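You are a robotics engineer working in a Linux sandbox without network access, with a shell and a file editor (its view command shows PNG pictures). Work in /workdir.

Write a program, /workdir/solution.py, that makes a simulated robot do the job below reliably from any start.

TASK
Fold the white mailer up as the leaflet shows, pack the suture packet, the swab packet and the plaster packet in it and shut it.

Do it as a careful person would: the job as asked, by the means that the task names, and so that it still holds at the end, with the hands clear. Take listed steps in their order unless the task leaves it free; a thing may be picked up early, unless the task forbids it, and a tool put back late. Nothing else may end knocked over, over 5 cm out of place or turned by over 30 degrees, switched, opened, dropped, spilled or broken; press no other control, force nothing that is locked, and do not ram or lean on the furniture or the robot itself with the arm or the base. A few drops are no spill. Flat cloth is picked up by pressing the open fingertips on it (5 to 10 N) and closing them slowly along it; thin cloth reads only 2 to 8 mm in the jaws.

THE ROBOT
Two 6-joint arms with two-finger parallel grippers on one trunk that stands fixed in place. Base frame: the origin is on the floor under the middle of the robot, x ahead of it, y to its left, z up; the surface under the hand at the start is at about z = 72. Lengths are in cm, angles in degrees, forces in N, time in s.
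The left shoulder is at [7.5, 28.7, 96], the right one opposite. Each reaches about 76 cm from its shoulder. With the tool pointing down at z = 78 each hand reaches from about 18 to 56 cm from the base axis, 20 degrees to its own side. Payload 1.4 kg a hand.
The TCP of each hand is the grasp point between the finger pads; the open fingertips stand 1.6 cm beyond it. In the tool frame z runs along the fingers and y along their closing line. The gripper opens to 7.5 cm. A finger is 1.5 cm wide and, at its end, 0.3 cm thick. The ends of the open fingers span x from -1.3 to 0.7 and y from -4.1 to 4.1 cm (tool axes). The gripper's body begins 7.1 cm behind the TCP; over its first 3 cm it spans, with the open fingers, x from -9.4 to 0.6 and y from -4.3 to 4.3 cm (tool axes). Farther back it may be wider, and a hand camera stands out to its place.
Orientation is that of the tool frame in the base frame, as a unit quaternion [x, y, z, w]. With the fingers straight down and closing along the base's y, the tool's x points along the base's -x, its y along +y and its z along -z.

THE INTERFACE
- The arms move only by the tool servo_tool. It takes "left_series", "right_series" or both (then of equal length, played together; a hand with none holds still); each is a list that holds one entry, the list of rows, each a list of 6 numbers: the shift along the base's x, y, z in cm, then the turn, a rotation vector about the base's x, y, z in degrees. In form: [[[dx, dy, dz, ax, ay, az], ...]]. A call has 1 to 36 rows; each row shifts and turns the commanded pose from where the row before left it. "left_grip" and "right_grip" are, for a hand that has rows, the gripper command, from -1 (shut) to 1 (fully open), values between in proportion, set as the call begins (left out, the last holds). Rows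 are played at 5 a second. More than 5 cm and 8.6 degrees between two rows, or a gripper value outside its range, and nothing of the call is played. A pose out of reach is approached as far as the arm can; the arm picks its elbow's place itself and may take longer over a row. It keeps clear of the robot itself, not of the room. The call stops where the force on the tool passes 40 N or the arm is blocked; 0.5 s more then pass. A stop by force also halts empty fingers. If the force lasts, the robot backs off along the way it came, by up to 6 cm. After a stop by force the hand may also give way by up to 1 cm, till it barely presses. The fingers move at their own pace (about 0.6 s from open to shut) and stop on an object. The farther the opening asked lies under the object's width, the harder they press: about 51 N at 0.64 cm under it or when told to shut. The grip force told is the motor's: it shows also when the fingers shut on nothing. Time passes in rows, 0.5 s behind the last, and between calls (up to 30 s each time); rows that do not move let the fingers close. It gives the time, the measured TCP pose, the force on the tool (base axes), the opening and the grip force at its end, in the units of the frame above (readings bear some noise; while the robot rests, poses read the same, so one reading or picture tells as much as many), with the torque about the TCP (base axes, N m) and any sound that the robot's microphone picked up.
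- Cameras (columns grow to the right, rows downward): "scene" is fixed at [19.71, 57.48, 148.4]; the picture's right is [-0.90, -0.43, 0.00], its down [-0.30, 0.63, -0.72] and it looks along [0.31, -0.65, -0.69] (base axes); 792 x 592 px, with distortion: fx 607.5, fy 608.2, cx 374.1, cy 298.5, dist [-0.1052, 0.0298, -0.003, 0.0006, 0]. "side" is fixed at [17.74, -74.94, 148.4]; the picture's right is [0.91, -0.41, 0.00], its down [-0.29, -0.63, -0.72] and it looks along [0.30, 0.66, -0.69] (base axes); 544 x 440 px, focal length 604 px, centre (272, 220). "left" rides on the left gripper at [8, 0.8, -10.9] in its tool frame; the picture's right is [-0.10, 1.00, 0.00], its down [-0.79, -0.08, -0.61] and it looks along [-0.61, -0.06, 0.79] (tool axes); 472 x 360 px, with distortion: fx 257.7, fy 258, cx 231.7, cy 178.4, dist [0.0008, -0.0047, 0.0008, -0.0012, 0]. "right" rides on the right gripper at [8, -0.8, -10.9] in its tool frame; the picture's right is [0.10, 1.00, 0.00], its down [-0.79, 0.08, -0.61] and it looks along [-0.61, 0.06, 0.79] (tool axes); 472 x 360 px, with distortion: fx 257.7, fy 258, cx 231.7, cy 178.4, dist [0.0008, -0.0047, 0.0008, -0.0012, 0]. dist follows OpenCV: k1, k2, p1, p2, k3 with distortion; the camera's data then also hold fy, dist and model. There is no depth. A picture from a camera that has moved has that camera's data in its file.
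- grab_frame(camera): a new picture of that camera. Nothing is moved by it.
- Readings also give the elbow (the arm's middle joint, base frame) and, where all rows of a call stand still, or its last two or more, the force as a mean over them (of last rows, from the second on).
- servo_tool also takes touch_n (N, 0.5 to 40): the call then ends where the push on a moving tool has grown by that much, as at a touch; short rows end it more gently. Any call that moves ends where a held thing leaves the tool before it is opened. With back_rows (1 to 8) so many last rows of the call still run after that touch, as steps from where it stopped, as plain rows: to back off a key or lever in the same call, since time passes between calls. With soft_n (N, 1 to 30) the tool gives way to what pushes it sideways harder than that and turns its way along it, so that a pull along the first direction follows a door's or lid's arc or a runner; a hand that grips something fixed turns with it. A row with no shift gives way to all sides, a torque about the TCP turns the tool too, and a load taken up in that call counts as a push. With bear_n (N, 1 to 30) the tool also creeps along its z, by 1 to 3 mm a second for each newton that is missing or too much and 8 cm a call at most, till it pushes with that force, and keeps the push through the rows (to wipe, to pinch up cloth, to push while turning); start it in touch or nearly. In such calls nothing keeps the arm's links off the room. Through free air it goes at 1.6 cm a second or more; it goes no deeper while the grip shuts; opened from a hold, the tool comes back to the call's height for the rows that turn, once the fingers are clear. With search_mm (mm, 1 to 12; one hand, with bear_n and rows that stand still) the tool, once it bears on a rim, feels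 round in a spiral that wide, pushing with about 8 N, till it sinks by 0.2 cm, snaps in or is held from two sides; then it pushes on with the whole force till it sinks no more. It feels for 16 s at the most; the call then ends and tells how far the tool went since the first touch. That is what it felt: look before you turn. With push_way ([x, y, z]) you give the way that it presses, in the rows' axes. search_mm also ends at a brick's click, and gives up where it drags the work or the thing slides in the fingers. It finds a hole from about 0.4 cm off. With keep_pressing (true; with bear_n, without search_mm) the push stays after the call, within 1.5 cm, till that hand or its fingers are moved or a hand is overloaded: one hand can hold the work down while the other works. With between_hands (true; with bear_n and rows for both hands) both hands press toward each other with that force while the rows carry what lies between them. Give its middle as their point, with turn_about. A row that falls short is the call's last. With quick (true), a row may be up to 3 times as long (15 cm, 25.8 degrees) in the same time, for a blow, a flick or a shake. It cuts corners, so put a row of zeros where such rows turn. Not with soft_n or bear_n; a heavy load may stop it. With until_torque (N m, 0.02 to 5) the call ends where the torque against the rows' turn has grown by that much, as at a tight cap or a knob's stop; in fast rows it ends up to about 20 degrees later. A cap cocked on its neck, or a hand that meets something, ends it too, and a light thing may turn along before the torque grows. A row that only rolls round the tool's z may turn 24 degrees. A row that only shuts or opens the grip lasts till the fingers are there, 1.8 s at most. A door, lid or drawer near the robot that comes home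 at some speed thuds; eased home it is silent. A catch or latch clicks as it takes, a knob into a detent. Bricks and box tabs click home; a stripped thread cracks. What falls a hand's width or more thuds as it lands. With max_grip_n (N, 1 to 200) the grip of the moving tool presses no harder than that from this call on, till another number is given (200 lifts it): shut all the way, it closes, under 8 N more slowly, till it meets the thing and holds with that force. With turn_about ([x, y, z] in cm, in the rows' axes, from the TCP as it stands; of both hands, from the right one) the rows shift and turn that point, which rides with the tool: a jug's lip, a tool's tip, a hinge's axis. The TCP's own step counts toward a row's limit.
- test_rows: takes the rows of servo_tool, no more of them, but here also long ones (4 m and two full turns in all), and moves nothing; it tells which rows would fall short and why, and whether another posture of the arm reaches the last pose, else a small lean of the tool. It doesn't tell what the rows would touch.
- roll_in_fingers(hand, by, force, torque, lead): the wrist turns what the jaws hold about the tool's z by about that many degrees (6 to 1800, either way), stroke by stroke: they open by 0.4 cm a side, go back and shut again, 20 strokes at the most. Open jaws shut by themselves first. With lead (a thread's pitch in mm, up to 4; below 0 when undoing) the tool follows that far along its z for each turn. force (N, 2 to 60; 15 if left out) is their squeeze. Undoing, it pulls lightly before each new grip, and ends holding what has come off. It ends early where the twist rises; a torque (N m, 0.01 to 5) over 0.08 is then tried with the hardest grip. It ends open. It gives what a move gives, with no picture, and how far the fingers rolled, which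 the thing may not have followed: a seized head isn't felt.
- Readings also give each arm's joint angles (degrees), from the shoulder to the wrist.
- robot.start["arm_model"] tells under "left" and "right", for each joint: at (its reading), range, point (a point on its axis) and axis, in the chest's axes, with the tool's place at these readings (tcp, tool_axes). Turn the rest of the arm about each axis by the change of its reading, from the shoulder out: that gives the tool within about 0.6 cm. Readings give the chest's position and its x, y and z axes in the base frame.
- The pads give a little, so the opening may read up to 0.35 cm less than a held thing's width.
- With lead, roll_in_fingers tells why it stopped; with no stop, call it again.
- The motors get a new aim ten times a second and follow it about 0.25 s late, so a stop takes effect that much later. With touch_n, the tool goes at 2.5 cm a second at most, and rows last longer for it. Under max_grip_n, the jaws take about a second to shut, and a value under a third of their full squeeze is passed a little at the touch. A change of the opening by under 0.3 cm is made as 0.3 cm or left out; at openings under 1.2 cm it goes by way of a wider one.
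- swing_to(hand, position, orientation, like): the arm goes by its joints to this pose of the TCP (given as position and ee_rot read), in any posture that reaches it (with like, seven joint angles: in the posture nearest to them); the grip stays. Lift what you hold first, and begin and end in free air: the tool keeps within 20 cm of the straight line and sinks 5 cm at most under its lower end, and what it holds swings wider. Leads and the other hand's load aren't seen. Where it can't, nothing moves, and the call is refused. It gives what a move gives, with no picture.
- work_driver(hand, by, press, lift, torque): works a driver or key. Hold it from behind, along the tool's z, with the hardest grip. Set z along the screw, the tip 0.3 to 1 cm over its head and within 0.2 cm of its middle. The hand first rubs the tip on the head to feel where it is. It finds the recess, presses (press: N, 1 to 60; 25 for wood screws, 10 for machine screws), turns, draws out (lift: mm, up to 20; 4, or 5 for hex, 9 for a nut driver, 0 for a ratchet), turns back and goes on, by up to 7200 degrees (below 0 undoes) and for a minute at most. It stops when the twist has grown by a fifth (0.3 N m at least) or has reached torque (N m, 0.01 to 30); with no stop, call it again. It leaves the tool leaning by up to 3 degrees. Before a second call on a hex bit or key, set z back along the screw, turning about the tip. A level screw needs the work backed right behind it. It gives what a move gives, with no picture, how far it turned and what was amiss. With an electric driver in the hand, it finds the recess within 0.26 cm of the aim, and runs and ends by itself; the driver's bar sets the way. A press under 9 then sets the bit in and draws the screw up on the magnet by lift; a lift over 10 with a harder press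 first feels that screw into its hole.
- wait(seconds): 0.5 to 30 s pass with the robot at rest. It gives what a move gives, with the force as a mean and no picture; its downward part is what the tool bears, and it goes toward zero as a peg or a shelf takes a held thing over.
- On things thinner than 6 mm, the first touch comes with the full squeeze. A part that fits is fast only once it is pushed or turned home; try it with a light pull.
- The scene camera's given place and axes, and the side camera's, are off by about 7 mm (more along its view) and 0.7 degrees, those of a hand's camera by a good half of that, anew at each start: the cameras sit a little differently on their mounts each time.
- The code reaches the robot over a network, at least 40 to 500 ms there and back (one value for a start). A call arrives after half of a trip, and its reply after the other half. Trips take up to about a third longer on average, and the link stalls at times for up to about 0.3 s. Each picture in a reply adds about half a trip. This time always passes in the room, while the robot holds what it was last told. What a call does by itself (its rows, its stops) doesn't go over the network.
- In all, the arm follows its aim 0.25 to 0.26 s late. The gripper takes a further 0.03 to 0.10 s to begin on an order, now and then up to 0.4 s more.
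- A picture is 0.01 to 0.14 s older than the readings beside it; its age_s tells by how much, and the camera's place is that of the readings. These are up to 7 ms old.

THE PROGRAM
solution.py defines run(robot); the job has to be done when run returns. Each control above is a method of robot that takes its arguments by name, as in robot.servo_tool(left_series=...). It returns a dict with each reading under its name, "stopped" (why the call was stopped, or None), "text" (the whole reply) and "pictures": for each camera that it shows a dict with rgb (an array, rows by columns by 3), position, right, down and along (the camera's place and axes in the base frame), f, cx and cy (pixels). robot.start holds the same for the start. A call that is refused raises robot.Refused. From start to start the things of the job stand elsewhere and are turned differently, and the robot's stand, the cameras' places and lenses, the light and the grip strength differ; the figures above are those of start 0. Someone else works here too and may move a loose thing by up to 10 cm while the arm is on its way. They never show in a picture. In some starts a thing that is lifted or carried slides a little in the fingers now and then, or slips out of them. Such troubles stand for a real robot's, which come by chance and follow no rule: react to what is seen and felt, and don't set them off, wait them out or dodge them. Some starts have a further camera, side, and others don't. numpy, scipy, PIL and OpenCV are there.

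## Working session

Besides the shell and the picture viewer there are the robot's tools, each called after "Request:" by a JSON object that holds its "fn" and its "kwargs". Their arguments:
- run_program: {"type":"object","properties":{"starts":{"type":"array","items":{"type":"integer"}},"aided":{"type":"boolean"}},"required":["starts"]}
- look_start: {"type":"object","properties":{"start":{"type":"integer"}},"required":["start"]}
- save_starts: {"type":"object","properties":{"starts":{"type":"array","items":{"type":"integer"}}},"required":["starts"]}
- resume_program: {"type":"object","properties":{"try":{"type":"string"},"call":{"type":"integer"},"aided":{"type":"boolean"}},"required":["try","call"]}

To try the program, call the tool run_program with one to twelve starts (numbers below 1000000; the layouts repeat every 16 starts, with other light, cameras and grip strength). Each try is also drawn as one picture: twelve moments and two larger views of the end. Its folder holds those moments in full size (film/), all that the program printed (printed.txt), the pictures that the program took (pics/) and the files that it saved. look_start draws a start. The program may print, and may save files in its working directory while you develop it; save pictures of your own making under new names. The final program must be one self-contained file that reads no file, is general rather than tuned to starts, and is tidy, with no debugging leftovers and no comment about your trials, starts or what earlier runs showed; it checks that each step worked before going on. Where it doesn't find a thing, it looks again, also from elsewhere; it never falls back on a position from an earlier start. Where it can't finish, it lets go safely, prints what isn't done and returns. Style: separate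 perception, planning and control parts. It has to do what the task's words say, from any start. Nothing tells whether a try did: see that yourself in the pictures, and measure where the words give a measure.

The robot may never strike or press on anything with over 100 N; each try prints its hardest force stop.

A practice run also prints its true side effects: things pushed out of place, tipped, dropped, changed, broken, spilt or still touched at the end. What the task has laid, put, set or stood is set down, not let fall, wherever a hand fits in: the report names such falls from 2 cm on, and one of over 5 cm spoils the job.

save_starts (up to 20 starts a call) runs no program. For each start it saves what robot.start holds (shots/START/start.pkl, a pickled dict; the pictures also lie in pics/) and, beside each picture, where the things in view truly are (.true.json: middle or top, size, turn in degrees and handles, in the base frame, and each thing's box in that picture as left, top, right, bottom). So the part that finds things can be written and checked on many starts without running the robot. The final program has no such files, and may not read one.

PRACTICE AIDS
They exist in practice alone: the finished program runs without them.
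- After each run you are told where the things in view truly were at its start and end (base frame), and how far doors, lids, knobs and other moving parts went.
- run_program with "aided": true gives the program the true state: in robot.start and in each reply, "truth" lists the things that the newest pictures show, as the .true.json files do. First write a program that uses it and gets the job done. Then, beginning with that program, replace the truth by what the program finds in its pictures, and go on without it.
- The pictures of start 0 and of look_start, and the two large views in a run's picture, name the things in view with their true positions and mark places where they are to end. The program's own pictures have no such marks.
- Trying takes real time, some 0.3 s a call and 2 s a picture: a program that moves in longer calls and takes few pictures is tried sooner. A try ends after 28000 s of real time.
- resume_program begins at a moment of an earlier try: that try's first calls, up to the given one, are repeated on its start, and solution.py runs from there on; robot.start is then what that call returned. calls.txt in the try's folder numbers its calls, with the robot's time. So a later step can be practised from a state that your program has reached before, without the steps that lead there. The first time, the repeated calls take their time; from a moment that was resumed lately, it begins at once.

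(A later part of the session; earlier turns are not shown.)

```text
truly, parts that move: white mailer right front ear turns from 90 (shut) to 0 (open) degrees: -0 at the start, -0.7 to 149.3 on the way, 80.2 at the end; white mailer front wall turns from 90 (shut) to 0 (open) degrees: -0 at the start, -0 to 134.6 on the way, 76 at the end; white mailer right outer wall turns from 90 (shut) to 0 (open) degrees: -0 at the start, -3.4 to 90.4 on the way, 47.7 at the end; white mailer right wall top turns from 90 (shut) to 0 (open) degrees: 0 at the start, -5.2 to 82.1 on the way, 43.6 at the end; white mailer right inner wall turns from 90 (shut) to 0 (open) degrees: 0 at the start, -0.1 to 110.8 on the way, 65.7 at the end; white mailer left wall top turns from 90 (shut) to 0 (open) degrees: 0 at the start, -5.2 to 1.8 on the way, -1.2 at the end; white mailer left outer wall turns from 90 (shut) to 0 (open) degrees: -0 at the start, -1.5 to 1 on the way, 0.1 at the end; white mailer right back ear turns from 90 (shut) to 0 (open) degrees: 0 at the start, -11.7 to 144.1 on the way, 78.7 at the end
locking a side wall: the walls don't come square
locking a side wall: the walls don't come square
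locking a side wall: the walls don't come square
GAVE UP locking a side wall

start 20: the program ran to its end; ended at 699 s after 237 calls; force stops 1, the hardest at 40 N; side effects: none; picture: runs/050_start20/film.png
truly, at the start (base frame, cm): white mailer middle [50.7, -14.5, 72.1], turned 94.0 degrees; suture packet middle [48.2, 27.9, 72.8], turned 141.0 degrees; white mailer inside top [50.3, -14.5, 72.3], turned 94.0 degrees; swab packet middle [56.6, 14.3, 72.8], turned -147.0 degrees; plaster packet middle [36.8, -46.1, 72.8], turned -140.0 degrees; white mailer lid middle [33.7, -15.5, 72.1], turned to -0.0 degrees (shut 90.0, open 0.0); white mailer left lid wing middle [34.4, -26.0, 72.1], turned to 0.0 degrees (shut 90.0, open 0.0); white mailer back wall middle [42.1, -15.0, 72.1], turned to -0.0 degrees (shut 90.0, open 0.0); white mailer tuck flap middle [25.7, -16.0, 72.1], turned to -0.0 degrees (shut 90.0, open 0.0); white mailer left back ear middle [43.0, -26.3, 72.1], turned to 0.0 degrees (shut 90.0, open 0.0); white mailer right lid wing middle [33.1, -5.0, 72.1], turned to 0.0 degrees (shut 90.0, open 0.0); white mailer right back ear middle [41.5, -3.6, 72.1], turned to 0.0 degrees (shut 90.0, open 0.0); white mailer right inner wall middle [49.4, 4.9, 72.1], turned to 0.0 degrees (shut 90.0, open 0.0); white mailer left outer wall middle [51.5, -26.9, 72.1], turned to -0.0 degrees (shut 90.0, open 0.0); white mailer right wall top middle [49.6, 1.5, 72.1], turned to 0.0 degrees (shut 90.0, open 0.0); white mailer left wall top middle [51.7, -30.4, 72.1], turned to 0.0 degrees (shut 90.0, open 0.0)
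truly, at the end (base frame, cm): white mailer middle [36.8, 2.1, 72.2], turned -106.0 degrees; suture packet middle [53.1, 33.3, 72.8], turned -179.0 degrees; white mailer inside top [37.2, 2.0, 72.3], turned -106.0 degrees; swab packet middle [39.1, 35.4, 72.8], turned -180.0 degrees; plaster packet middle [36.8, -46.1, 72.8], turned -140.0 degrees; hank block middle [28.8, 43.5, 73.4], turned -90.0 degrees; domed lid middle [43.3, 45.0, 75.5], turned -90.0 degrees; white mailer left front ear middle [34.2, 14.7, 75.1], turned to -0.9 degrees (shut 90.0, open 0.0); white mailer right inner wall middle [31.4, -16.5, 72.2], turned to 0.0 degrees (shut 90.0, open 0.0); white mailer left inner wall middle [42.2, 20.8, 72.3], turned to 0.0 degrees (shut 90.0, open 0.0); white mailer left wall top middle [41.2, 17.5, 72.2], turned to 0.0 degrees (shut 90.0, open 0.0); white mailer right wall top middle [32.3, -13.2, 72.2], turned to -0.0 degrees (shut 90.0, open 0.0); white mailer left outer wall middle [40.3, 14.1, 72.2], turned to 0.7 degrees (shut 90.0, open 0.0); white mailer right front ear middle [27.9, -7.1, 75.1], turned to -0.9 degrees (shut 90.0, open 0.0); white mailer right outer wall middle [33.3, -9.9, 72.2], turned to 0.0 degrees (shut 90.0, open 0.0); white mailer right back ear middle [41.7, -11.1, 72.2], turned to 0.2 degrees (shut 90.0, open 0.0)
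truly, parts that move: white mailer lid turns from 90 (shut) to 0 (open) degrees: -0 at the start, -0.1 to 0.1 on the way, -0 at the end; white mailer left lid wing turns from 90 (shut) to 0 (open) degrees: 0 at the start, 0 to 0.1 on the way, 0.1 at the end; white mailer back wall turns from 90 (shut) to 0 (open) degrees: -0 at the start, -0.3 to 0.1 on the way, -0 at the end; white mailer tuck flap turns from 90 (shut) to 0 (open) degrees: -0 at the start, -0 to -0 on the way, 0 at the end; white mailer left back ear turns from 90 (shut) to 0 (open) degrees: 0 at the start, 0 to 0.7 on the way, 0.7 at the end; white mailer right lid wing turns from 90 (shut) to 0 (open) degrees: 0 at the start, 0 to 0 on the way, 0 at the end; white mailer right back ear turns from 90 (shut) to 0 (open) degrees: 0 at the start, 0 to 0.2 on the way, 0.2 at the end; white mailer right inner wall turns from 90 (shut) to 0 (open) degrees: 0 at the start, 0 to 0 on the way, 0 at the end
laying the mailer straight: stopped in row 16 (right hand): the arm was blocked (hand on something outside); the commanded pose is now the measured one
laying the mailer straight: stopped in row 5 (right hand): the force on the tool passed its limit at 40 N (the readings are from after the stop); the commanded pose is now the measured one
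laying the mailer straight: stopped in row 16 (right hand): the arm was blocked (hand on something outside); the commanded pose is now the measured one
laying the mailer straight: stopped in row 16 (right hand): the arm was blocked (hand on something outside); the commanded pose is now the measured one
laying the mailer straight: stopped in row 16 (right hand): the arm was blocked (hand on something outside); the commanded pose is now the measured one
laying the mailer straight: stopped in row 4 (right hand): the arm was blocked (hand on something outside); the commanded pose is now the measured one
GAVE UP laying the mailer straight

start 21: the program ran to its end; ended at 716 s after 282 calls; force stops 0; side effects: none; picture: runs/050_start21/film.png
truly, at the start (base frame, cm): white mailer middle [40.7, 7.5, 72.1], turned -67.0 degrees; suture packet middle [37.7, 42.0, 72.8], turned -28.0 degrees; white mailer inside top [41.1, 7.7, 72.3], turned -67.0 degrees; swab packet middle [54.5, 36.7, 72.8], turned -62.0 degrees; plaster packet middle [52.9, -21.1, 72.8], turned -138.0 degrees; white mailer front wall middle [32.8, 4.1, 72.1], turned to 0.0 degrees (shut 90.0, open 0.0); white mailer right front ear middle [37.4, -6.3, 72.1], turned to -0.0 degrees (shut 90.0, open 0.0); white mailer left front ear middle [28.5, 14.6, 72.1], turned to -0.0 degrees (shut 90.0, open 0.0); white mailer right outer wall middle [45.6, -4.0, 72.1], turned to -0.0 degrees (shut 90.0, open 0.0); white mailer left wall top middle [34.4, 22.2, 72.1], turned to 0.0 degrees (shut 90.0, open 0.0); white mailer left inner wall middle [33.1, 25.3, 72.1], turned to 0.0 degrees (shut 90.0, open 0.0); white mailer right wall top middle [47.0, -7.2, 72.1], turned to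 0.0 degrees (shut 90.0, open 0.0); white mailer left outer wall middle [35.8, 19.0, 72.1], turned to -0.0 degrees (shut 90.0, open 0.0); white mailer right inner wall middle [48.3, -10.4, 72.1], turned to 0.0 degrees (shut 90.0, open 0.0); white mailer left back ear middle [43.9, 21.3, 72.1], turned to 0.0 degrees (shut 90.0, open 0.0); white mailer back wall middle [48.6, 10.9, 72.1], turned to -0.0 degrees (shut 90.0, open 0.0)
truly, at the end (base frame, cm): white mailer middle [34.8, 0.1, 72.2], turned -88.0 degrees; suture packet middle [37.7, 42.0, 72.8], turned -28.0 degrees; white mailer inside top [35.2, 0.1, 72.3], turned -88.0 degrees; swab packet middle [54.5, 36.7, 72.8], turned -62.0 degrees; plaster packet middle [54.1, -34.3, 72.8], turned 179.0 degrees; white mailer left inner wall middle [34.1, 19.2, 73.4], turned to 22.2 degrees (shut 90.0, open 0.0); suture hank middle [28.8, 51.1, 75.7], turned -90.0 degrees; white mailer right inner wall middle [35.6, -19.2, 72.8], turned to 13.6 degrees (shut 90.0, open 0.0); suture hank middle [28.8, 54.1, 75.7], turned -90.0 degrees; white mailer left wall top middle [34.2, 16.1, 72.2], turned to 0.1 degrees (shut 90.0, open 0.0); white mailer right front ear middle [29.0, -11.5, 75.0], turned to 0.1 degrees (shut 90.0, open 0.0); white mailer left front ear middle [28.1, 11.2, 75.0], turned to -0.7 degrees (shut 90.0, open 0.0); white mailer right wall top middle [35.4, -15.9, 72.2], turned to -1.2 degrees (shut 90.0, open 0.0); suture hank middle [28.8, 57.1, 75.7], turned -90.0 degrees; white mailer left outer wall middle [34.3, 12.6, 72.2], turned to 0.4 degrees (shut 90.0, open 0.0); white mailer right outer wall middle [35.3, -12.4, 72.2], turned to 0.1 degrees (shut 90.0, open 0.0)
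truly, parts that move: white mailer front wall turns from 90 (shut) to 0 (open) degrees: 0 at the start, 0 to 127.1 on the way, 73.2 at the end; white mailer right front ear turns from 90 (shut) to 0 (open) degrees: -0 at the start, -0 to 0.1 on the way, 0.1 at the end; white mailer left front ear turns from 90 (shut) to 0 (open) degrees: -0 at the start, -5.1 to -0 on the way, -0.7 at the end; white mailer right outer wall turns from 90 (shut) to 0 (open) degrees: -0 at the start, -1.5 to 0.3 on the way, 0.1 at the end; white mailer left wall top turns from 90 (shut) to 0 (open) degrees: 0 at the start, -0.4 to 0.6 on the way, 0.1 at the end; white mailer left inner wall turns from 90 (shut) to 0 (open) degrees: 0 at the start, 0 to 52.3 on the way, 22.2 at the end; white mailer right wall top turns from 90 (shut) to 0 (open) degrees: 0 at the start, -5.2 to 2.8 on the way, -1.2 at the end; white mailer left outer wall turns from 90 (shut) to 0 (open) degrees: -0 at the start, -0 to 3.9 on the way, 0.4 at the end
GAVE UP raising the back wall

start 22: the program ran to its end; ended at 678 s after 274 calls; force stops 0; side effects: none; picture: runs/050_start22/film.png
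truly, at the start (base frame, cm): white mailer middle [45.1, -14.3, 72.1], turned -153.0 degrees; suture packet middle [40.0, 10.7, 72.8], turned 24.0 degrees; white mailer inside top [45.3, -14.6, 72.3], turned -153.0 degrees; swab packet middle [53.5, 21.8, 72.8], turned -125.0 degrees; plaster packet middle [38.5, -48.3, 72.8], turned 135.0 degrees; suture hank middle [38.8, 45.1, 75.7], turned -90.0 degrees; suture hank middle [38.8, 48.1, 75.7], turned -90.0 degrees; suture hank middle [38.8, 42.1, 75.7], turned -90.0 degrees; suture hank middle [38.8, 51.1, 75.7], turned -90.0 degrees; suture hank middle [38.8, 39.1, 75.7], turned -90.0 degrees; suture hank middle [38.8, 36.1, 75.7], turned -90.0 degrees; hank block middle [38.8, 43.5, 73.4], turned -90.0 degrees; white mailer right outer wall middle [34.0, -20.0, 72.1], turned to -0.0 degrees (shut 90.0, open 0.0); white mailer right wall top middle [30.9, -21.7, 72.1], turned to -0.0 degrees (shut 90.0, open 0.0); white mailer right inner wall middle [27.9, -23.2, 72.1], turned to -0.0 degrees (shut 90.0, open 0.0); white mailer right back ear middle [38.9, -27.0, 72.1], turned to 0.0 degrees (shut 90.0, open 0.0)
truly, at the end (base frame, cm): white mailer middle [37.1, 1.8, 72.2], turned -88.0 degrees; suture packet middle [55.0, 34.4, 72.8], turned 0.0 degrees; white mailer inside top [37.5, 1.9, 72.3], turned -88.0 degrees; swab packet middle [42.7, 35.0, 74.4], turned 177.0 degrees; plaster packet middle [38.5, -48.3, 72.8], turned 135.0 degrees; suture hank middle [38.3, 37.7, 75.7], turned -115.0 degrees; suture hank middle [38.5, 40.6, 75.7], turned -92.0 degrees; suture hank middle [38.6, 43.6, 75.7], turned -92.0 degrees; suture hank middle [38.7, 46.6, 75.7], turned -92.0 degrees; white mailer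 left inner wall middle [36.6, 21.0, 73.5], turned to 23.1 degrees (shut 90.0, open 0.0); hank block middle [38.6, 45.0, 73.4], turned -92.0 degrees; suture hank middle [38.9, 49.6, 75.7], turned -92.0 degrees; white mailer left front ear middle [30.7, 13.0, 75.1], turned to -1.3 degrees (shut 90.0, open 0.0); white mailer right inner wall middle [37.7, -17.5, 72.8], turned to 13.8 degrees (shut 90.0, open 0.0); white mailer left wall top middle [36.7, 17.8, 72.2], turned to 0.2 degrees (shut 90.0, open 0.0); suture hank middle [39.0, 52.5, 75.7], turned -92.0 degrees
truly, parts that move: white mailer right outer wall turns from 90 (shut) to 0 (open) degrees: -0 at the start, -1.7 to 0.9 on the way, -0 at the end; white mailer right wall top turns from 90 (shut) to 0 (open) degrees: -0 at the start, -5.4 to 0.4 on the way, -1.4 at the end; white mailer right inner wall turns from 90 (shut) to 0 (open) degrees: -0 at the start, -0 to 52.1 on the way, 13.8 at the end; white mailer right back ear turns from 90 (shut) to 0 (open) degrees: 0 at the start, 0 to 0.7 on the way, 0.7 at the end; white mailer right lid wing turns from 90 (shut) to 0 (open) degrees: 0 at the start, 0 to 0.8 on the way, 0.8 at the end; white mailer front wall turns from 90 (shut) to 0 (open) degrees: 0 at the start, 0 to 135.1 on the way, 77 at the end; white mailer left front ear turns from 90 (shut) to 0 (open) degrees: -0 at the start, -1.5 to -0 on the way, -1.3 at the end; white mailer right front ear turns from 90 (shut) to 0 (open) degrees: -0 at the start, -1.5 to -0 on the way, -1.3 at the end
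GAVE UP raising the back wall

start 24: the program ran to its end; ended at 1753 s after 838 calls; force stops 1, the hardest at 40 N; side effects: none; picture: runs/050_start24/film.png
truly, at the start (base frame, cm): white mailer middle [42.1, -14.9, 72.1], turned -74.0 degrees; suture packet middle [33.6, 25.2, 72.8], turned -100.0 degrees; white mailer inside top [42.5, -14.8, 72.3], turned -74.0 degrees; swab packet middle [52.8, 10.4, 72.8], turned -84.0 degrees; plaster packet middle [39.6, -47.2, 72.8], turned 67.0 degrees; white mailer left inner wall middle [36.8, 3.7, 72.1], turned to -0.0 degrees (shut 90.0, open 0.0); white mailer left wall top middle [37.7, 0.4, 72.1], turned to -0.0 degrees (shut 90.0, open 0.0); white mailer left front ear middle [30.9, -6.3, 72.1], turned to -0.0 degrees (shut 90.0, open 0.0); white mailer front wall middle [33.9, -17.3, 72.1], turned to 0.0 degrees (shut 90.0, open 0.0); white mailer right front ear middle [37.2, -28.2, 72.1], turned to -0.0 degrees (shut 90.0, open 0.0); white mailer left outer wall middle [38.7, -2.9, 72.1], turned to -0.0 degrees (shut 90.0, open 0.0); white mailer right outer wall middle [45.6, -27.0, 72.1], turned to -0.0 degrees (shut 90.0, open 0.0); white mailer right wall top middle [46.5, -30.3, 72.1], turned to -0.0 degrees (shut 90.0, open 0.0); white mailer left back ear middle [47.1, -1.7, 72.2], turned to 0.0 degrees (shut 90.0, open 0.0); white mailer right inner wall middle [47.5, -33.6, 72.1], turned to -0.0 degrees (shut 90.0, open 0.0); white mailer right back ear middle [53.4, -23.6, 72.2], turned to -0.0 degrees (shut 90.0, open 0.0)
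truly, at the end (base frame, cm): white mailer middle [41.1, -0.4, 72.1], turned -91.0 degrees; suture packet middle [40.0, 33.7, 72.8], turned -1.0 degrees; white mailer inside top [41.5, -0.4, 72.3], turned -91.0 degrees; swab packet middle [57.2, 33.1, 72.8], turned 0.0 degrees; plaster packet middle [42.8, -0.5, 73.1], turned 88.0 degrees; suture hank middle [28.8, 41.1, 75.7], turned -90.0 degrees; suture hank middle [28.8, 44.1, 75.7], turned -90.0 degrees; suture hank middle [28.8, 47.1, 75.7], turned -90.0 degrees; suture hank middle [28.8, 50.1, 75.7], turned -90.0 degrees; hank block middle [28.8, 48.5, 73.4], turned -90.0 degrees; suture hank middle [28.8, 53.1, 75.7], turned -90.0 degrees; domed lid middle [43.3, 50.0, 75.5], turned -90.0 degrees; white mailer left lid wing middle [48.1, 9.9, 83.6], turned to 0.4 degrees (shut 90.0, open 0.0); suture hank middle [28.8, 56.1, 75.7], turned -90.0 degrees; white mailer right lid wing middle [47.6, -11.1, 83.6], turned to 0.0 degrees (shut 90.0, open 0.0); white mailer left wall top middle [41.3, 8.6, 78.5], turned to 74.3 degrees (shut 90.0, open 0.0)
truly, parts that move: white mailer left inner wall turns from 90 (shut) to 0 (open) degrees: -0 at the start, -0 to 110.9 on the way, 104.8 at the end; white mailer left wall top turns from 90 (shut) to 0 (open) degrees: -0 at the start, -5.4 to 79.2 on the way, 74.3 at the end; white mailer left front ear turns from 90 (shut) to 0 (open) degrees: -0 at the start, -8.3 to 144.3 on the way, 89.5 at the end; white mailer front wall turns from 90 (shut) to 0 (open) degrees: 0 at the start, 0 to 138.9 on the way, 82.7 at the end; white mailer right front ear turns from 90 (shut) to 0 (open) degrees: -0 at the start, -8.3 to 148.3 on the way, 89.4 at the end; white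 mailer left outer wall turns from 90 (shut) to 0 (open) degrees: -0 at the start, -1.6 to 90.4 on the way, 89.7 at the end; white mailer right outer wall turns from 90 (shut) to 0 (open) degrees: -0 at the start, -3 to 90.4 on the way, 89.7 at the end; white mailer right wall top turns from 90 (shut) to 0 (open) degrees: -0 at the start, -5.3 to 83.1 on the way, 75.5 at the end
laying the mailer straight: stopped in row 8 (left hand): the force on the tool passed its limit at 40 N (the readings are from after the stop); the commanded pose is now the measured one
locking a side wall: the walls don't come square
packing the suture packet: the suture packet can't be reached
packing the suture packet: the suture packet can't be reached
packing the suture packet: the suture packet can't be reached
packing the suture packet: the suture packet can't be reached
GAVE UP dev time limit

start 25: the program ran to its end; ended at 1262 s after 492 calls; force stops 0; side effects: none; picture: runs/050_start25/film.png
truly, at the start (base frame, cm): white mailer middle [39.3, 10.5, 72.1], turned -95.0 degrees; suture packet middle [41.1, 48.0, 72.8], turned -169.0 degrees; white mailer inside top [39.7, 10.5, 72.3], turned -95.0 degrees; swab packet middle [64.5, 25.7, 72.8], turned 40.0 degrees; plaster packet middle [42.7, -30.7, 72.8], turned -121.0 degrees; white mailer left front ear middle [31.9, 22.6, 72.1], turned to -0.0 degrees (shut 90.0, open 0.0); white mailer right inner wall middle [37.6, -8.8, 72.1], turned to 0.0 degrees (shut 90.0, open 0.0); white mailer right wall top middle [37.9, -5.4, 72.1], turned to 0.0 degrees (shut 90.0, open 0.0); white mailer right front ear middle [29.9, -0.1, 72.1], turned to -0.0 degrees (shut 90.0, open 0.0); white mailer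 right outer wall middle [38.2, -2.0, 72.1], turned to -0.0 degrees (shut 90.0, open 0.0); white mailer left outer wall middle [40.4, 23.0, 72.1], turned to -0.0 degrees (shut 90.0, open 0.0); white mailer left wall top middle [40.7, 26.4, 72.1], turned to 0.0 degrees (shut 90.0, open 0.0); white mailer left inner wall middle [41.0, 29.8, 72.1], turned to 0.0 degrees (shut 90.0, open 0.0); white mailer front wall middle [30.8, 11.3, 72.1], turned to -0.0 degrees (shut 90.0, open 0.0); white mailer right back ear middle [46.7, -1.6, 72.1], turned to 0.0 degrees (shut 90.0, open 0.0); white mailer left back ear middle [48.7, 21.1, 72.1], turned to 0.0 degrees (shut 90.0, open 0.0)
truly, at the end (base frame, cm): white mailer middle [41.9, 1.7, 72.1], turned -100.0 degrees; suture packet middle [43.8, 2.1, 74.7], turned 81.0 degrees; white mailer inside top [42.3, 1.7, 72.3], turned -100.0 degrees; swab packet middle [43.6, 2.5, 76.3], turned -99.0 degrees; plaster packet middle [43.6, 0.5, 73.1], turned -98.0 degrees; white mailer left wall top middle [43.5, 10.6, 78.5], turned to 79.8 degrees (shut 90.0, open 0.0); suture hank middle [38.8, 56.1, 75.7], turned -90.0 degrees; white mailer left front ear middle [40.5, 11.1, 75.2], turned to 89.5 degrees (shut 90.0, open 0.0); white mailer right wall top middle [40.4, -7.1, 78.5], turned to 82.5 degrees (shut 90.0, open 0.0); white mailer left outer wall middle [43.5, 11.0, 75.3], turned to 89.6 degrees (shut 90.0, open 0.0); white mailer left inner wall middle [43.4, 10.3, 75.5], turned to 99.4 degrees (shut 90.0, open 0.0); white mailer left lid wing middle [43.4, 9.7, 75.9], turned to 93.3 degrees (shut 90.0, open 0.0); suture hank middle [38.8, 59.1, 75.7], turned -90.0 degrees; white mailer right front ear middle [37.4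, -6.6, 75.2], turned to 89.5 degrees (shut 90.0, open 0.0); white mailer right outer wall middle [40.3, -7.5, 75.3], turned to 89.6 degrees (shut 90.0, open 0.0); white mailer right inner wall middle [40.5, -6.8, 75.4], turned to 96.8 degrees (shut 90.0, open 0.0)
truly, parts that move: white mailer left front ear turns from 90 (shut) to 0 (open) degrees: -0 at the start, -0 to 147.4 on the way, 89.5 at the end; white mailer right inner wall turns from 90 (shut) to 0 (open) degrees: 0 at the start, 0 to 110 on the way, 96.8 at the end; white mailer right wall top turns from 90 (shut) to 0 (open) degrees: 0 at the start, -5.4 to 82.5 on the way, 82.5 at the end; white mailer right front ear turns from 90 (shut) to 0 (open) degrees: -0 at the start, -3.2 to 148.3 on the way, 89.5 at the end; white mailer right outer wall turns from 90 (shut) to 0 (open) degrees: -0 at the start, -2.9 to 90.5 on the way, 89.6 at the end; white mailer left outer wall turns from 90 (shut) to 0 (open) degrees: -0 at the start, -1.5 to 90.4 on the way, 89.6 at the end; white mailer left wall top turns from 90 (shut) to 0 (open) degrees: 0 at the start, -5.2 to 81 on the way, 79.8 at the end; white mailer left inner wall turns from 90 (shut) to 0 (open) degrees: 0 at the start, 0 to 108.7 on the way, 99.4 at the end
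locking a side wall: the walls don't come square
DONE

start 27: the program ran to its end; ended at 1291 s after 460 calls; force stops 0; side effects: none; picture: runs/050_start27/film.png
truly, at the start (base frame, cm): white mailer middle [44.1, -11.8, 72.1], turned -88.0 degrees; suture packet middle [49.0, 23.5, 72.8], turned 33.0 degrees; white mailer inside top [44.5, -11.8, 72.3], turned -88.0 degrees; swab packet middle [56.5, 11.1, 72.8], turned 153.0 degrees; plaster packet middle [56.6, -41.6, 72.8], turned 8.0 degrees; suture hank middle [43.8, 48.1, 75.7], turned -90.0 degrees; suture hank middle [43.8, 45.1, 75.7], turned -90.0 degrees; suture hank middle [43.8, 51.1, 75.7], turned -90.0 degrees; suture hank middle [43.8, 42.1, 75.7], turned -90.0 degrees; suture hank middle [43.8, 39.1, 75.7], turned -90.0 degrees; hank block middle [43.8, 43.5, 73.4], turned -90.0 degrees; suture hank middle [43.8, 36.1, 75.7], turned -90.0 degrees; white mailer right front ear middle [36.0, -23.4, 72.1], turned to -0.0 degrees (shut 90.0, open 0.0); white mailer right outer wall middle [44.5, -24.3, 72.1], turned to -0.0 degrees (shut 90.0, open 0.0); white mailer right wall top middle [44.6, -27.8, 72.1], turned to 0.0 degrees (shut 90.0, open 0.0); white mailer right inner wall middle [44.7, -31.2, 72.1], turned to 0.0 degrees (shut 90.0, open 0.0)
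truly, at the end (base frame, cm): white mailer middle [43.1, 0.0, 72.1], turned -87.0 degrees; suture packet middle [57.0, 34.1, 72.8], turned -1.0 degrees; white mailer inside top [43.5, 0.1, 72.3], turned -87.0 degrees; swab packet middle [43.7, 34.7, 74.2], turned 178.0 degrees; plaster packet middle [56.6, -41.6, 72.8], turned 8.0 degrees; suture hank middle [43.6, 42.2, 75.7], turned -92.0 degrees; suture hank middle [43.7, 45.2, 75.7], turned -92.0 degrees; suture hank middle [43.8, 48.2, 75.7], turned -92.0 degrees; white mailer left wall top middle [42.4, 13.3, 77.4], turned to 38.8 degrees (shut 90.0, open 0.0); hank block middle [43.7, 46.5, 73.4], turned -92.0 degrees; suture hank middle [44.0, 51.1, 75.7], turned -92.0 degrees; white mailer left inner wall middle [42.6, 10.4, 78.8], turned to 69.6 degrees (shut 90.0, open 0.0); white mailer left lid wing middle [49.5, 10.9, 83.6], turned to 0.4 degrees (shut 90.0, open 0.0); suture hank middle [44.1, 54.1, 75.7], turned -92.0 degrees; white mailer right wall top middle [43.5, -9.0, 78.5], turned to 75.0 degrees (shut 90.0, open 0.0); white mailer right lid wing middle [50.5, -10.1, 83.6], turned to 0.0 degrees (shut 90.0, open 0.0)
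truly, parts that move: white mailer right front ear turns from 90 (shut) to 0 (open) degrees: -0 at the start, -0 to 152.3 on the way, 89.4 at the end; white mailer right outer wall turns from 90 (shut) to 0 (open) degrees: -0 at the start, -3.1 to 90.4 on the way, 89.7 at the end; white mailer right wall top turns from 90 (shut) to 0 (open) degrees: 0 at the start, -5.3 to 78.1 on the way, 75 at the end; white mailer right inner wall turns from 90 (shut) to 0 (open) degrees: 0 at the start, -0.1 to 108.8 on the way, 104.2 at the end; white mailer left wall top turns from 90 (shut) to 0 (open) degrees: 0 at the start, -5.3 to 71.3 on the way, 38.8 at the end; white mailer left inner wall turns from 90 (shut) to 0 (open) degrees: 0 at the start, 0 to 116.3 on the way, 69.6 at the end; white mailer left outer wall turns from 90 (shut) to 0 (open) degrees: -0 at the start, -1.6 to 90.8 on the way, 51.1 at the end; white mailer left front ear turns from 90 (shut) to 0 (open) degrees: -0 at the start, -0 to 144 on the way, 80.4 at the end
locking a side wall: the walls don't come square
GAVE UP locking a side wall

start 28: the program ran to its end; ended at 1356 s after 529 calls; force stops 0; side effects: none; picture: runs/050_start28/film.png
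truly, at the start (base frame, cm): white mailer middle [49.3, -17.7, 72.1], turned 16.0 degrees; suture packet middle [40.4, 18.5, 72.8], turned -80.0 degrees; white mailer inside top [49.2, -17.3, 72.3], turned 16.0 degrees; swab packet middle [55.3, 22.5, 72.8], turned 41.0 degrees; plaster packet middle [45.5, -42.3, 72.8], turned -144.0 degrees; white mailer left lid wing middle [34.5, -4.3, 72.1], turned to 0.0 degrees (shut 90.0, open 0.0); white mailer tuck flap middle [42.4, 6.3, 72.1], turned to -0.0 degrees (shut 90.0, open 0.0); white mailer lid middle [44.6, -1.4, 72.1], turned to -0.0 degrees (shut 90.0, open 0.0); white mailer left inner wall middle [30.7, -23.1, 72.1], turned to -0.0 degrees (shut 90.0, open 0.0); white mailer left wall top middle [34.0, -22.1, 72.1], turned to -0.0 degrees (shut 90.0, open 0.0); white mailer left back ear middle [36.1, -12.8, 72.1], turned to 0.0 degrees (shut 90.0, open 0.0); white mailer left outer wall middle [37.3, -21.2, 72.1], turned to -0.0 degrees (shut 90.0, open 0.0); white mailer left front ear middle [40.8, -28.9, 72.1], turned to -0.0 degrees (shut 90.0, open 0.0); white mailer back wall middle [47.0, -9.4, 72.1], turned to -0.0 degrees (shut 90.0, open 0.0); white mailer front wall middle [51.7, -25.9, 72.1], turned to 0.0 degrees (shut 90.0, open 0.0); white mailer right lid wing middle [54.7, 1.5, 72.1], turned to 0.0 degrees (shut 90.0, open 0.0)
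truly, at the end (base frame, cm): white mailer middle [41.1, 0.3, 72.1], turned -91.0 degrees; suture packet middle [43.0, 0.6, 74.7], turned -93.0 degrees; swab packet middle [43.0, 1.2, 76.3], turned -94.0 degrees; plaster packet middle [43.3, 0.0, 73.1], turned -94.0 degrees; suture hank middle [38.8, 46.1, 75.7], turned -90.0 degrees; suture hank middle [38.8, 49.1, 75.7], turned -90.0 degrees; suture hank middle [38.8, 52.1, 75.7], turned -90.0 degrees; suture hank middle [38.8, 55.1, 75.7], turned -90.0 degrees; white mailer left wall top middle [41.3, 9.3, 78.5], turned to 79.7 degrees (shut 90.0, open 0.0); white mailer right wall top middle [40.9, -8.7, 78.4], turned to 92.7 degrees (shut 90.0, open 0.0); hank block middle [38.8, 53.5, 73.4], turned -90.0 degrees; white mailer left front ear middle [38.3, 9.4, 75.2], turned to 89.5 degrees (shut 90.0, open 0.0); white mailer left outer wall middle [41.4, 9.6, 75.3], turned to 89.6 degrees (shut 90.0, open 0.0); suture hank middle [38.8, 58.1, 75.7], turned -90.0 degrees; white mailer right outer wall middle [40.9, -9.1, 75.3], turned to 89.6 degrees (shut 90.0, open 0.0); white mailer left inner wall middle [41.3, 8.9, 75.5], turned to 99.5 degrees (shut 90.0, open 0.0)
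truly, parts that move: white mailer left lid wing turns from 90 (shut) to 0 (open) degrees: 0 at the start, 0 to 172 on the way, 95.5 at the end; white mailer tuck flap turns from 90 (shut) to 0 (open) degrees: -0 at the start, -4.7 to 125.2 on the way, 88.3 at the end; white mailer lid turns from 90 (shut) to 0 (open) degrees: -0 at the start, -11.9 to 91.3 on the way, 91.3 at the end; white mailer left inner wall turns from 90 (shut) to 0 (open) degrees: -0 at the start, -0 to 109.4 on the way, 99.5 at the end; white mailer left wall top turns from 90 (shut) to 0 (open) degrees: -0 at the start, -5.2 to 84.5 on the way, 79.7 at the end; white mailer left back ear turns from 90 (shut) to 0 (open) degrees: 0 at the start, -11.8 to 139.3 on the way, 89.5 at the end; white mailer left outer wall turns from 90 (shut) to 0 (open) degrees: -0 at the start, -1.5 to 90.4 on the way, 89.6 at the end; white mailer left front ear turns from 90 (shut) to 0 (open) degrees: -0 at the start, -4.9 to 145.4 on the way, 89.5 at the end
locking a side wall: the walls don't come square
DONE

start 29: the program ran to its end; ended at 1226 s after 447 calls; force stops 2, the hardest at 42 N; side effects: none; picture: runs/050_start29/film.png
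truly, at the start (base frame, cm): white mailer middle [36.0, -3.9, 72.1], turned -109.0 degrees; suture packet middle [47.2, 28.4, 72.8], turned 91.0 degrees; white mailer inside top [36.4, -4.0, 72.3], turned -109.0 degrees; swab packet middle [31.7, 24.3, 72.8], turned -169.0 degrees; plaster packet middle [48.3, -36.0, 72.8], turned 153.0 degrees; white mailer right outer wall middle [32.0, -15.7, 72.1], turned to -0.0 degrees (shut 90.0, open 0.0); white mailer right back ear middle [40.4, -17.3, 72.1], turned to 0.0 degrees (shut 90.0, open 0.0); white mailer right wall top middle [30.9, -19.0, 72.1], turned to 0.0 degrees (shut 90.0, open 0.0); white mailer left inner wall middle [42.2, 14.5, 72.1], turned to 0.0 degrees (shut 90.0, open 0.0); white mailer left wall top middle [41.1, 11.3, 72.1], turned to 0.0 degrees (shut 90.0, open 0.0); white mailer left front ear middle [31.7, 9.6, 72.1], turned to -0.0 degrees (shut 90.0, open 0.0); white mailer right inner wall middle [29.8, -22.3, 72.1], turned to 0.0 degrees (shut 90.0, open 0.0); white mailer left outer wall middle [40.0, 8.0, 72.1], turned to -0.0 degrees (shut 90.0, open 0.0); white mailer back wall middle [44.2, -6.6, 72.1], turned to -0.0 degrees (shut 90.0, open 0.0); white mailer right front ear middle [24.4, -12.0, 72.1], turned to -0.0 degrees (shut 90.0, open 0.0); white mailer right lid wing middle [48.8, -19.3, 72.1], turned to 0.0 degrees (shut 90.0, open 0.0)
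truly, at the end (base frame, cm): white mailer middle [41.4, 0.0, 72.1], turned -87.0 degrees; suture packet middle [47.6, 34.6, 72.8], turned -180.0 degrees; white mailer inside top [41.8, 0.0, 72.3], turned -87.0 degrees; swab packet middle [33.6, 35.1, 72.8], turned 180.0 degrees; plaster packet middle [48.3, -36.0, 72.8], turned 153.0 degrees; white mailer left wall top middle [40.7, 13.3, 77.4], turned to 45.9 degrees (shut 90.0, open 0.0); white mailer left inner wall middle [40.9, 10.2, 78.6], turned to 67.5 degrees (shut 90.0, open 0.0); white mailer left lid wing middle [47.9, 10.8, 83.6], turned to 0.4 degrees (shut 90.0, open 0.0); hank block middle [33.8, 53.5, 73.4], turned -90.0 degrees; white mailer right lid wing middle [48.8, -10.2, 83.6], turned to 0.0 degrees (shut 90.0, open 0.0); white mailer right wall top middle [41.8, -9.0, 78.5], turned to 74.2 degrees (shut 90.0, open 0.0); white mailer left front ear middle [37.5, 9.2, 75.4], turned to 80.3 degrees (shut 90.0, open 0.0); white mailer left outer wall middle [40.8, 11.3, 74.6], turned to 50.9 degrees (shut 90.0, open 0.0); white mailer right front ear middle [38.3, -9.1, 75.5], turned to 89.5 degrees (shut 90.0, open 0.0); white mailer right outer wall middle [41.8, -9.3, 75.3], turned to 89.7 degrees (shut 90.0, open 0.0); white mailer right inner wall middle [41.8, -8.6, 75.5], turned to 104.9 degrees (shut 90.0, open 0.0)
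truly, parts that move: white mailer right outer wall turns from 90 (shut) to 0 (open) degrees: -0 at the start, -2.5 to 90.4 on the way, 89.7 at the end; white mailer right back ear turns from 90 (shut) to 0 (open) degrees: 0 at the start, -11.1 to 145.1 on the way, 89.5 at the end; white mailer right wall top turns from 90 (shut) to 0 (open) degrees: 0 at the start, -5.2 to 85.7 on the way, 74.2 at the end; white mailer left inner wall turns from 90 (shut) to 0 (open) degrees: 0 at the start, -0.1 to 112.7 on the way, 67.5 at the end; white mailer left wall top turns from 90 (shut) to 0 (open) degrees: 0 at the start, -5.2 to 83.6 on the way, 45.9 at the end; white mailer left front ear turns from 90 (shut) to 0 (open) degrees: -0 at the start, -2.9 to 146.6 on the way, 80.3 at the end; white mailer right inner wall turns from 90 (shut) to 0 (open) degrees: 0 at the start, 0 to 108.7 on the way, 104.9 at the end; white mailer left outer wall turns from 90 (shut) to 0 (open) degrees: -0 at the start, -1.5 to 90.8 on the way, 50.9 at the end
locking a side wall: the walls don't come square
locking a side wall: stopped in row 6 (left hand): the force on the tool passed its limit at 42 N (the readings are from after the stop); the commanded pose is now the measured one
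locking a side wall: stopped in row 6 (left hand): the force on the tool passed its limit at 42 N (the readings are from after the stop); the commanded pose is now the measured one
GAVE UP locking a side wall

start 30: the program ran to its end; ended at 1656 s after 622 calls; force stops 0; side effects: none; picture: runs/050_start30/film.png
truly, at the start (base frame, cm): white mailer middle [35.9, 0.8, 72.1], turned 35.0 degrees; suture packet middle [53.6, 23.8, 72.8], turned 65.0 degrees; white mailer inside top [35.6, 1.1, 72.3], turned 35.0 degrees; swab packet middle [40.7, 32.4, 72.8], turned -175.0 degrees; plaster packet middle [33.4, -43.9, 72.8], turned -75.0 degrees; white mailer left front ear middle [31.3, -12.6, 72.1], turned to -0.0 degrees (shut 90.0, open 0.0); white mailer left outer wall middle [25.6, -6.3, 72.1], turned to -0.0 degrees (shut 90.0, open 0.0); white mailer front wall middle [40.7, -6.2, 72.1], turned to 0.0 degrees (shut 90.0, open 0.0); white mailer left wall top middle [22.7, -8.3, 72.1], turned to -0.0 degrees (shut 90.0, open 0.0); white mailer left inner wall middle [19.9, -10.2, 72.1], turned to -0.0 degrees (shut 90.0, open 0.0); white mailer left back ear middle [21.7, 1.3, 72.1], turned to 0.0 degrees (shut 90.0, open 0.0); white mailer back wall middle [31.0, 7.8, 72.1], turned to -0.0 degrees (shut 90.0, open 0.0); white mailer right front ear middle [50.0, 0.3, 72.1], turned to -0.0 degrees (shut 90.0, open 0.0); white mailer lid middle [26.2, 14.7, 72.1], turned to -0.0 degrees (shut 90.0, open 0.0); white mailer right outer wall middle [46.1, 7.9, 72.1], turned to -0.0 degrees (shut 90.0, open 0.0); white mailer right lid wing middle [34.9, 20.7, 72.1], turned to 0.0 degrees (shut 90.0, open 0.0)
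truly, at the end (base frame, cm): white mailer middle [41.2, -0.5, 72.1], turned -91.0 degrees; suture packet middle [42.6, 0.4, 74.7], turned 89.0 degrees; white mailer inside top [41.6, -0.5, 72.3], turned -91.0 degrees; swab packet middle [42.5, -0.2, 76.3], turned 88.0 degrees; plaster packet middle [42.9, -0.5, 73.1], turned 90.0 degrees; suture hank middle [28.8, 41.1, 75.7], turned -90.0 degrees; suture hank middle [28.8, 44.1, 75.7], turned -90.0 degrees; hank block middle [28.8, 48.5, 73.4], turned -90.0 degrees; domed lid middle [43.3, 50.0, 75.5], turned -90.0 degrees; white mailer right lid wing middle [48.0, -11.1, 83.6], turned to 0.4 degrees (shut 90.0, open 0.0); white mailer right wall top middle [41.1, -9.5, 78.5], turned to 74.4 degrees (shut 90.0, open 0.0); white mailer left lid wing middle [48.3, 9.9, 83.6], turned to 0.5 degrees (shut 90.0, open 0.0); white mailer right front ear middle [37.7, -9.4, 75.4], turned to 89.5 degrees (shut 90.0, open 0.0); white mailer left wall top middle [41.4, 8.5, 78.5], turned to 76.5 degrees (shut 90.0, open 0.0); white mailer right outer wall middle [41.1, -9.8, 75.3], turned to 89.7 degrees (shut 90.0, open 0.0); white mailer left front ear middle [37.9, 8.6, 75.4], turned to 89.4 degrees (shut 90.0, open 0.0)
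truly, parts that move: white mailer left front ear turns from 90 (shut) to 0 (open) degrees: -0 at the start, -2 to 149.6 on the way, 89.4 at the end; white mailer left outer wall turns from 90 (shut) to 0 (open) degrees: -0 at the start, -1.7 to 91.3 on the way, 89.6 at the end; white mailer front wall turns from 90 (shut) to 0 (open) degrees: 0 at the start, 0 to 136.1 on the way, 82.5 at the end; white mailer left wall top turns from 90 (shut) to 0 (open) degrees: -0 at the start, -5.4 to 78.4 on the way, 76.5 at the end; white mailer left inner wall turns from 90 (shut) to 0 (open) degrees: -0 at the start, -0 to 112.7 on the way, 102.7 at the end; white mailer left back ear turns from 90 (shut) to 0 (open) degrees: 0 at the start, -11.4 to 140.2 on the way, 89.4 at the end; white mailer back wall turns from 90 (shut) to 0 (open) degrees: -0 at the start, -0.2 to 142.6 on the way, 82.5 at the end; white mailer right front ear turns from 90 (shut) to 0 (open) degrees: -0 at the start, -2.2 to 153.1 on the way, 89.5 at the end
laying the mailer straight: stopped in row 16 (left hand): the arm was blocked (hand on something outside); the commanded pose is now the measured one
laying the mailer straight: stopped in row 4 (left hand): the arm was blocked (hand on something outside); the commanded pose is now the measured one
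folding a wing in: the tuck flap is not between the fingers
folding a wing in: the tuck flap is not between the fingers
folding a wing in: the tuck flap is not between the fingers
folding a wing in: the tuck flap is not between the fingers
GAVE UP folding a wing in
```

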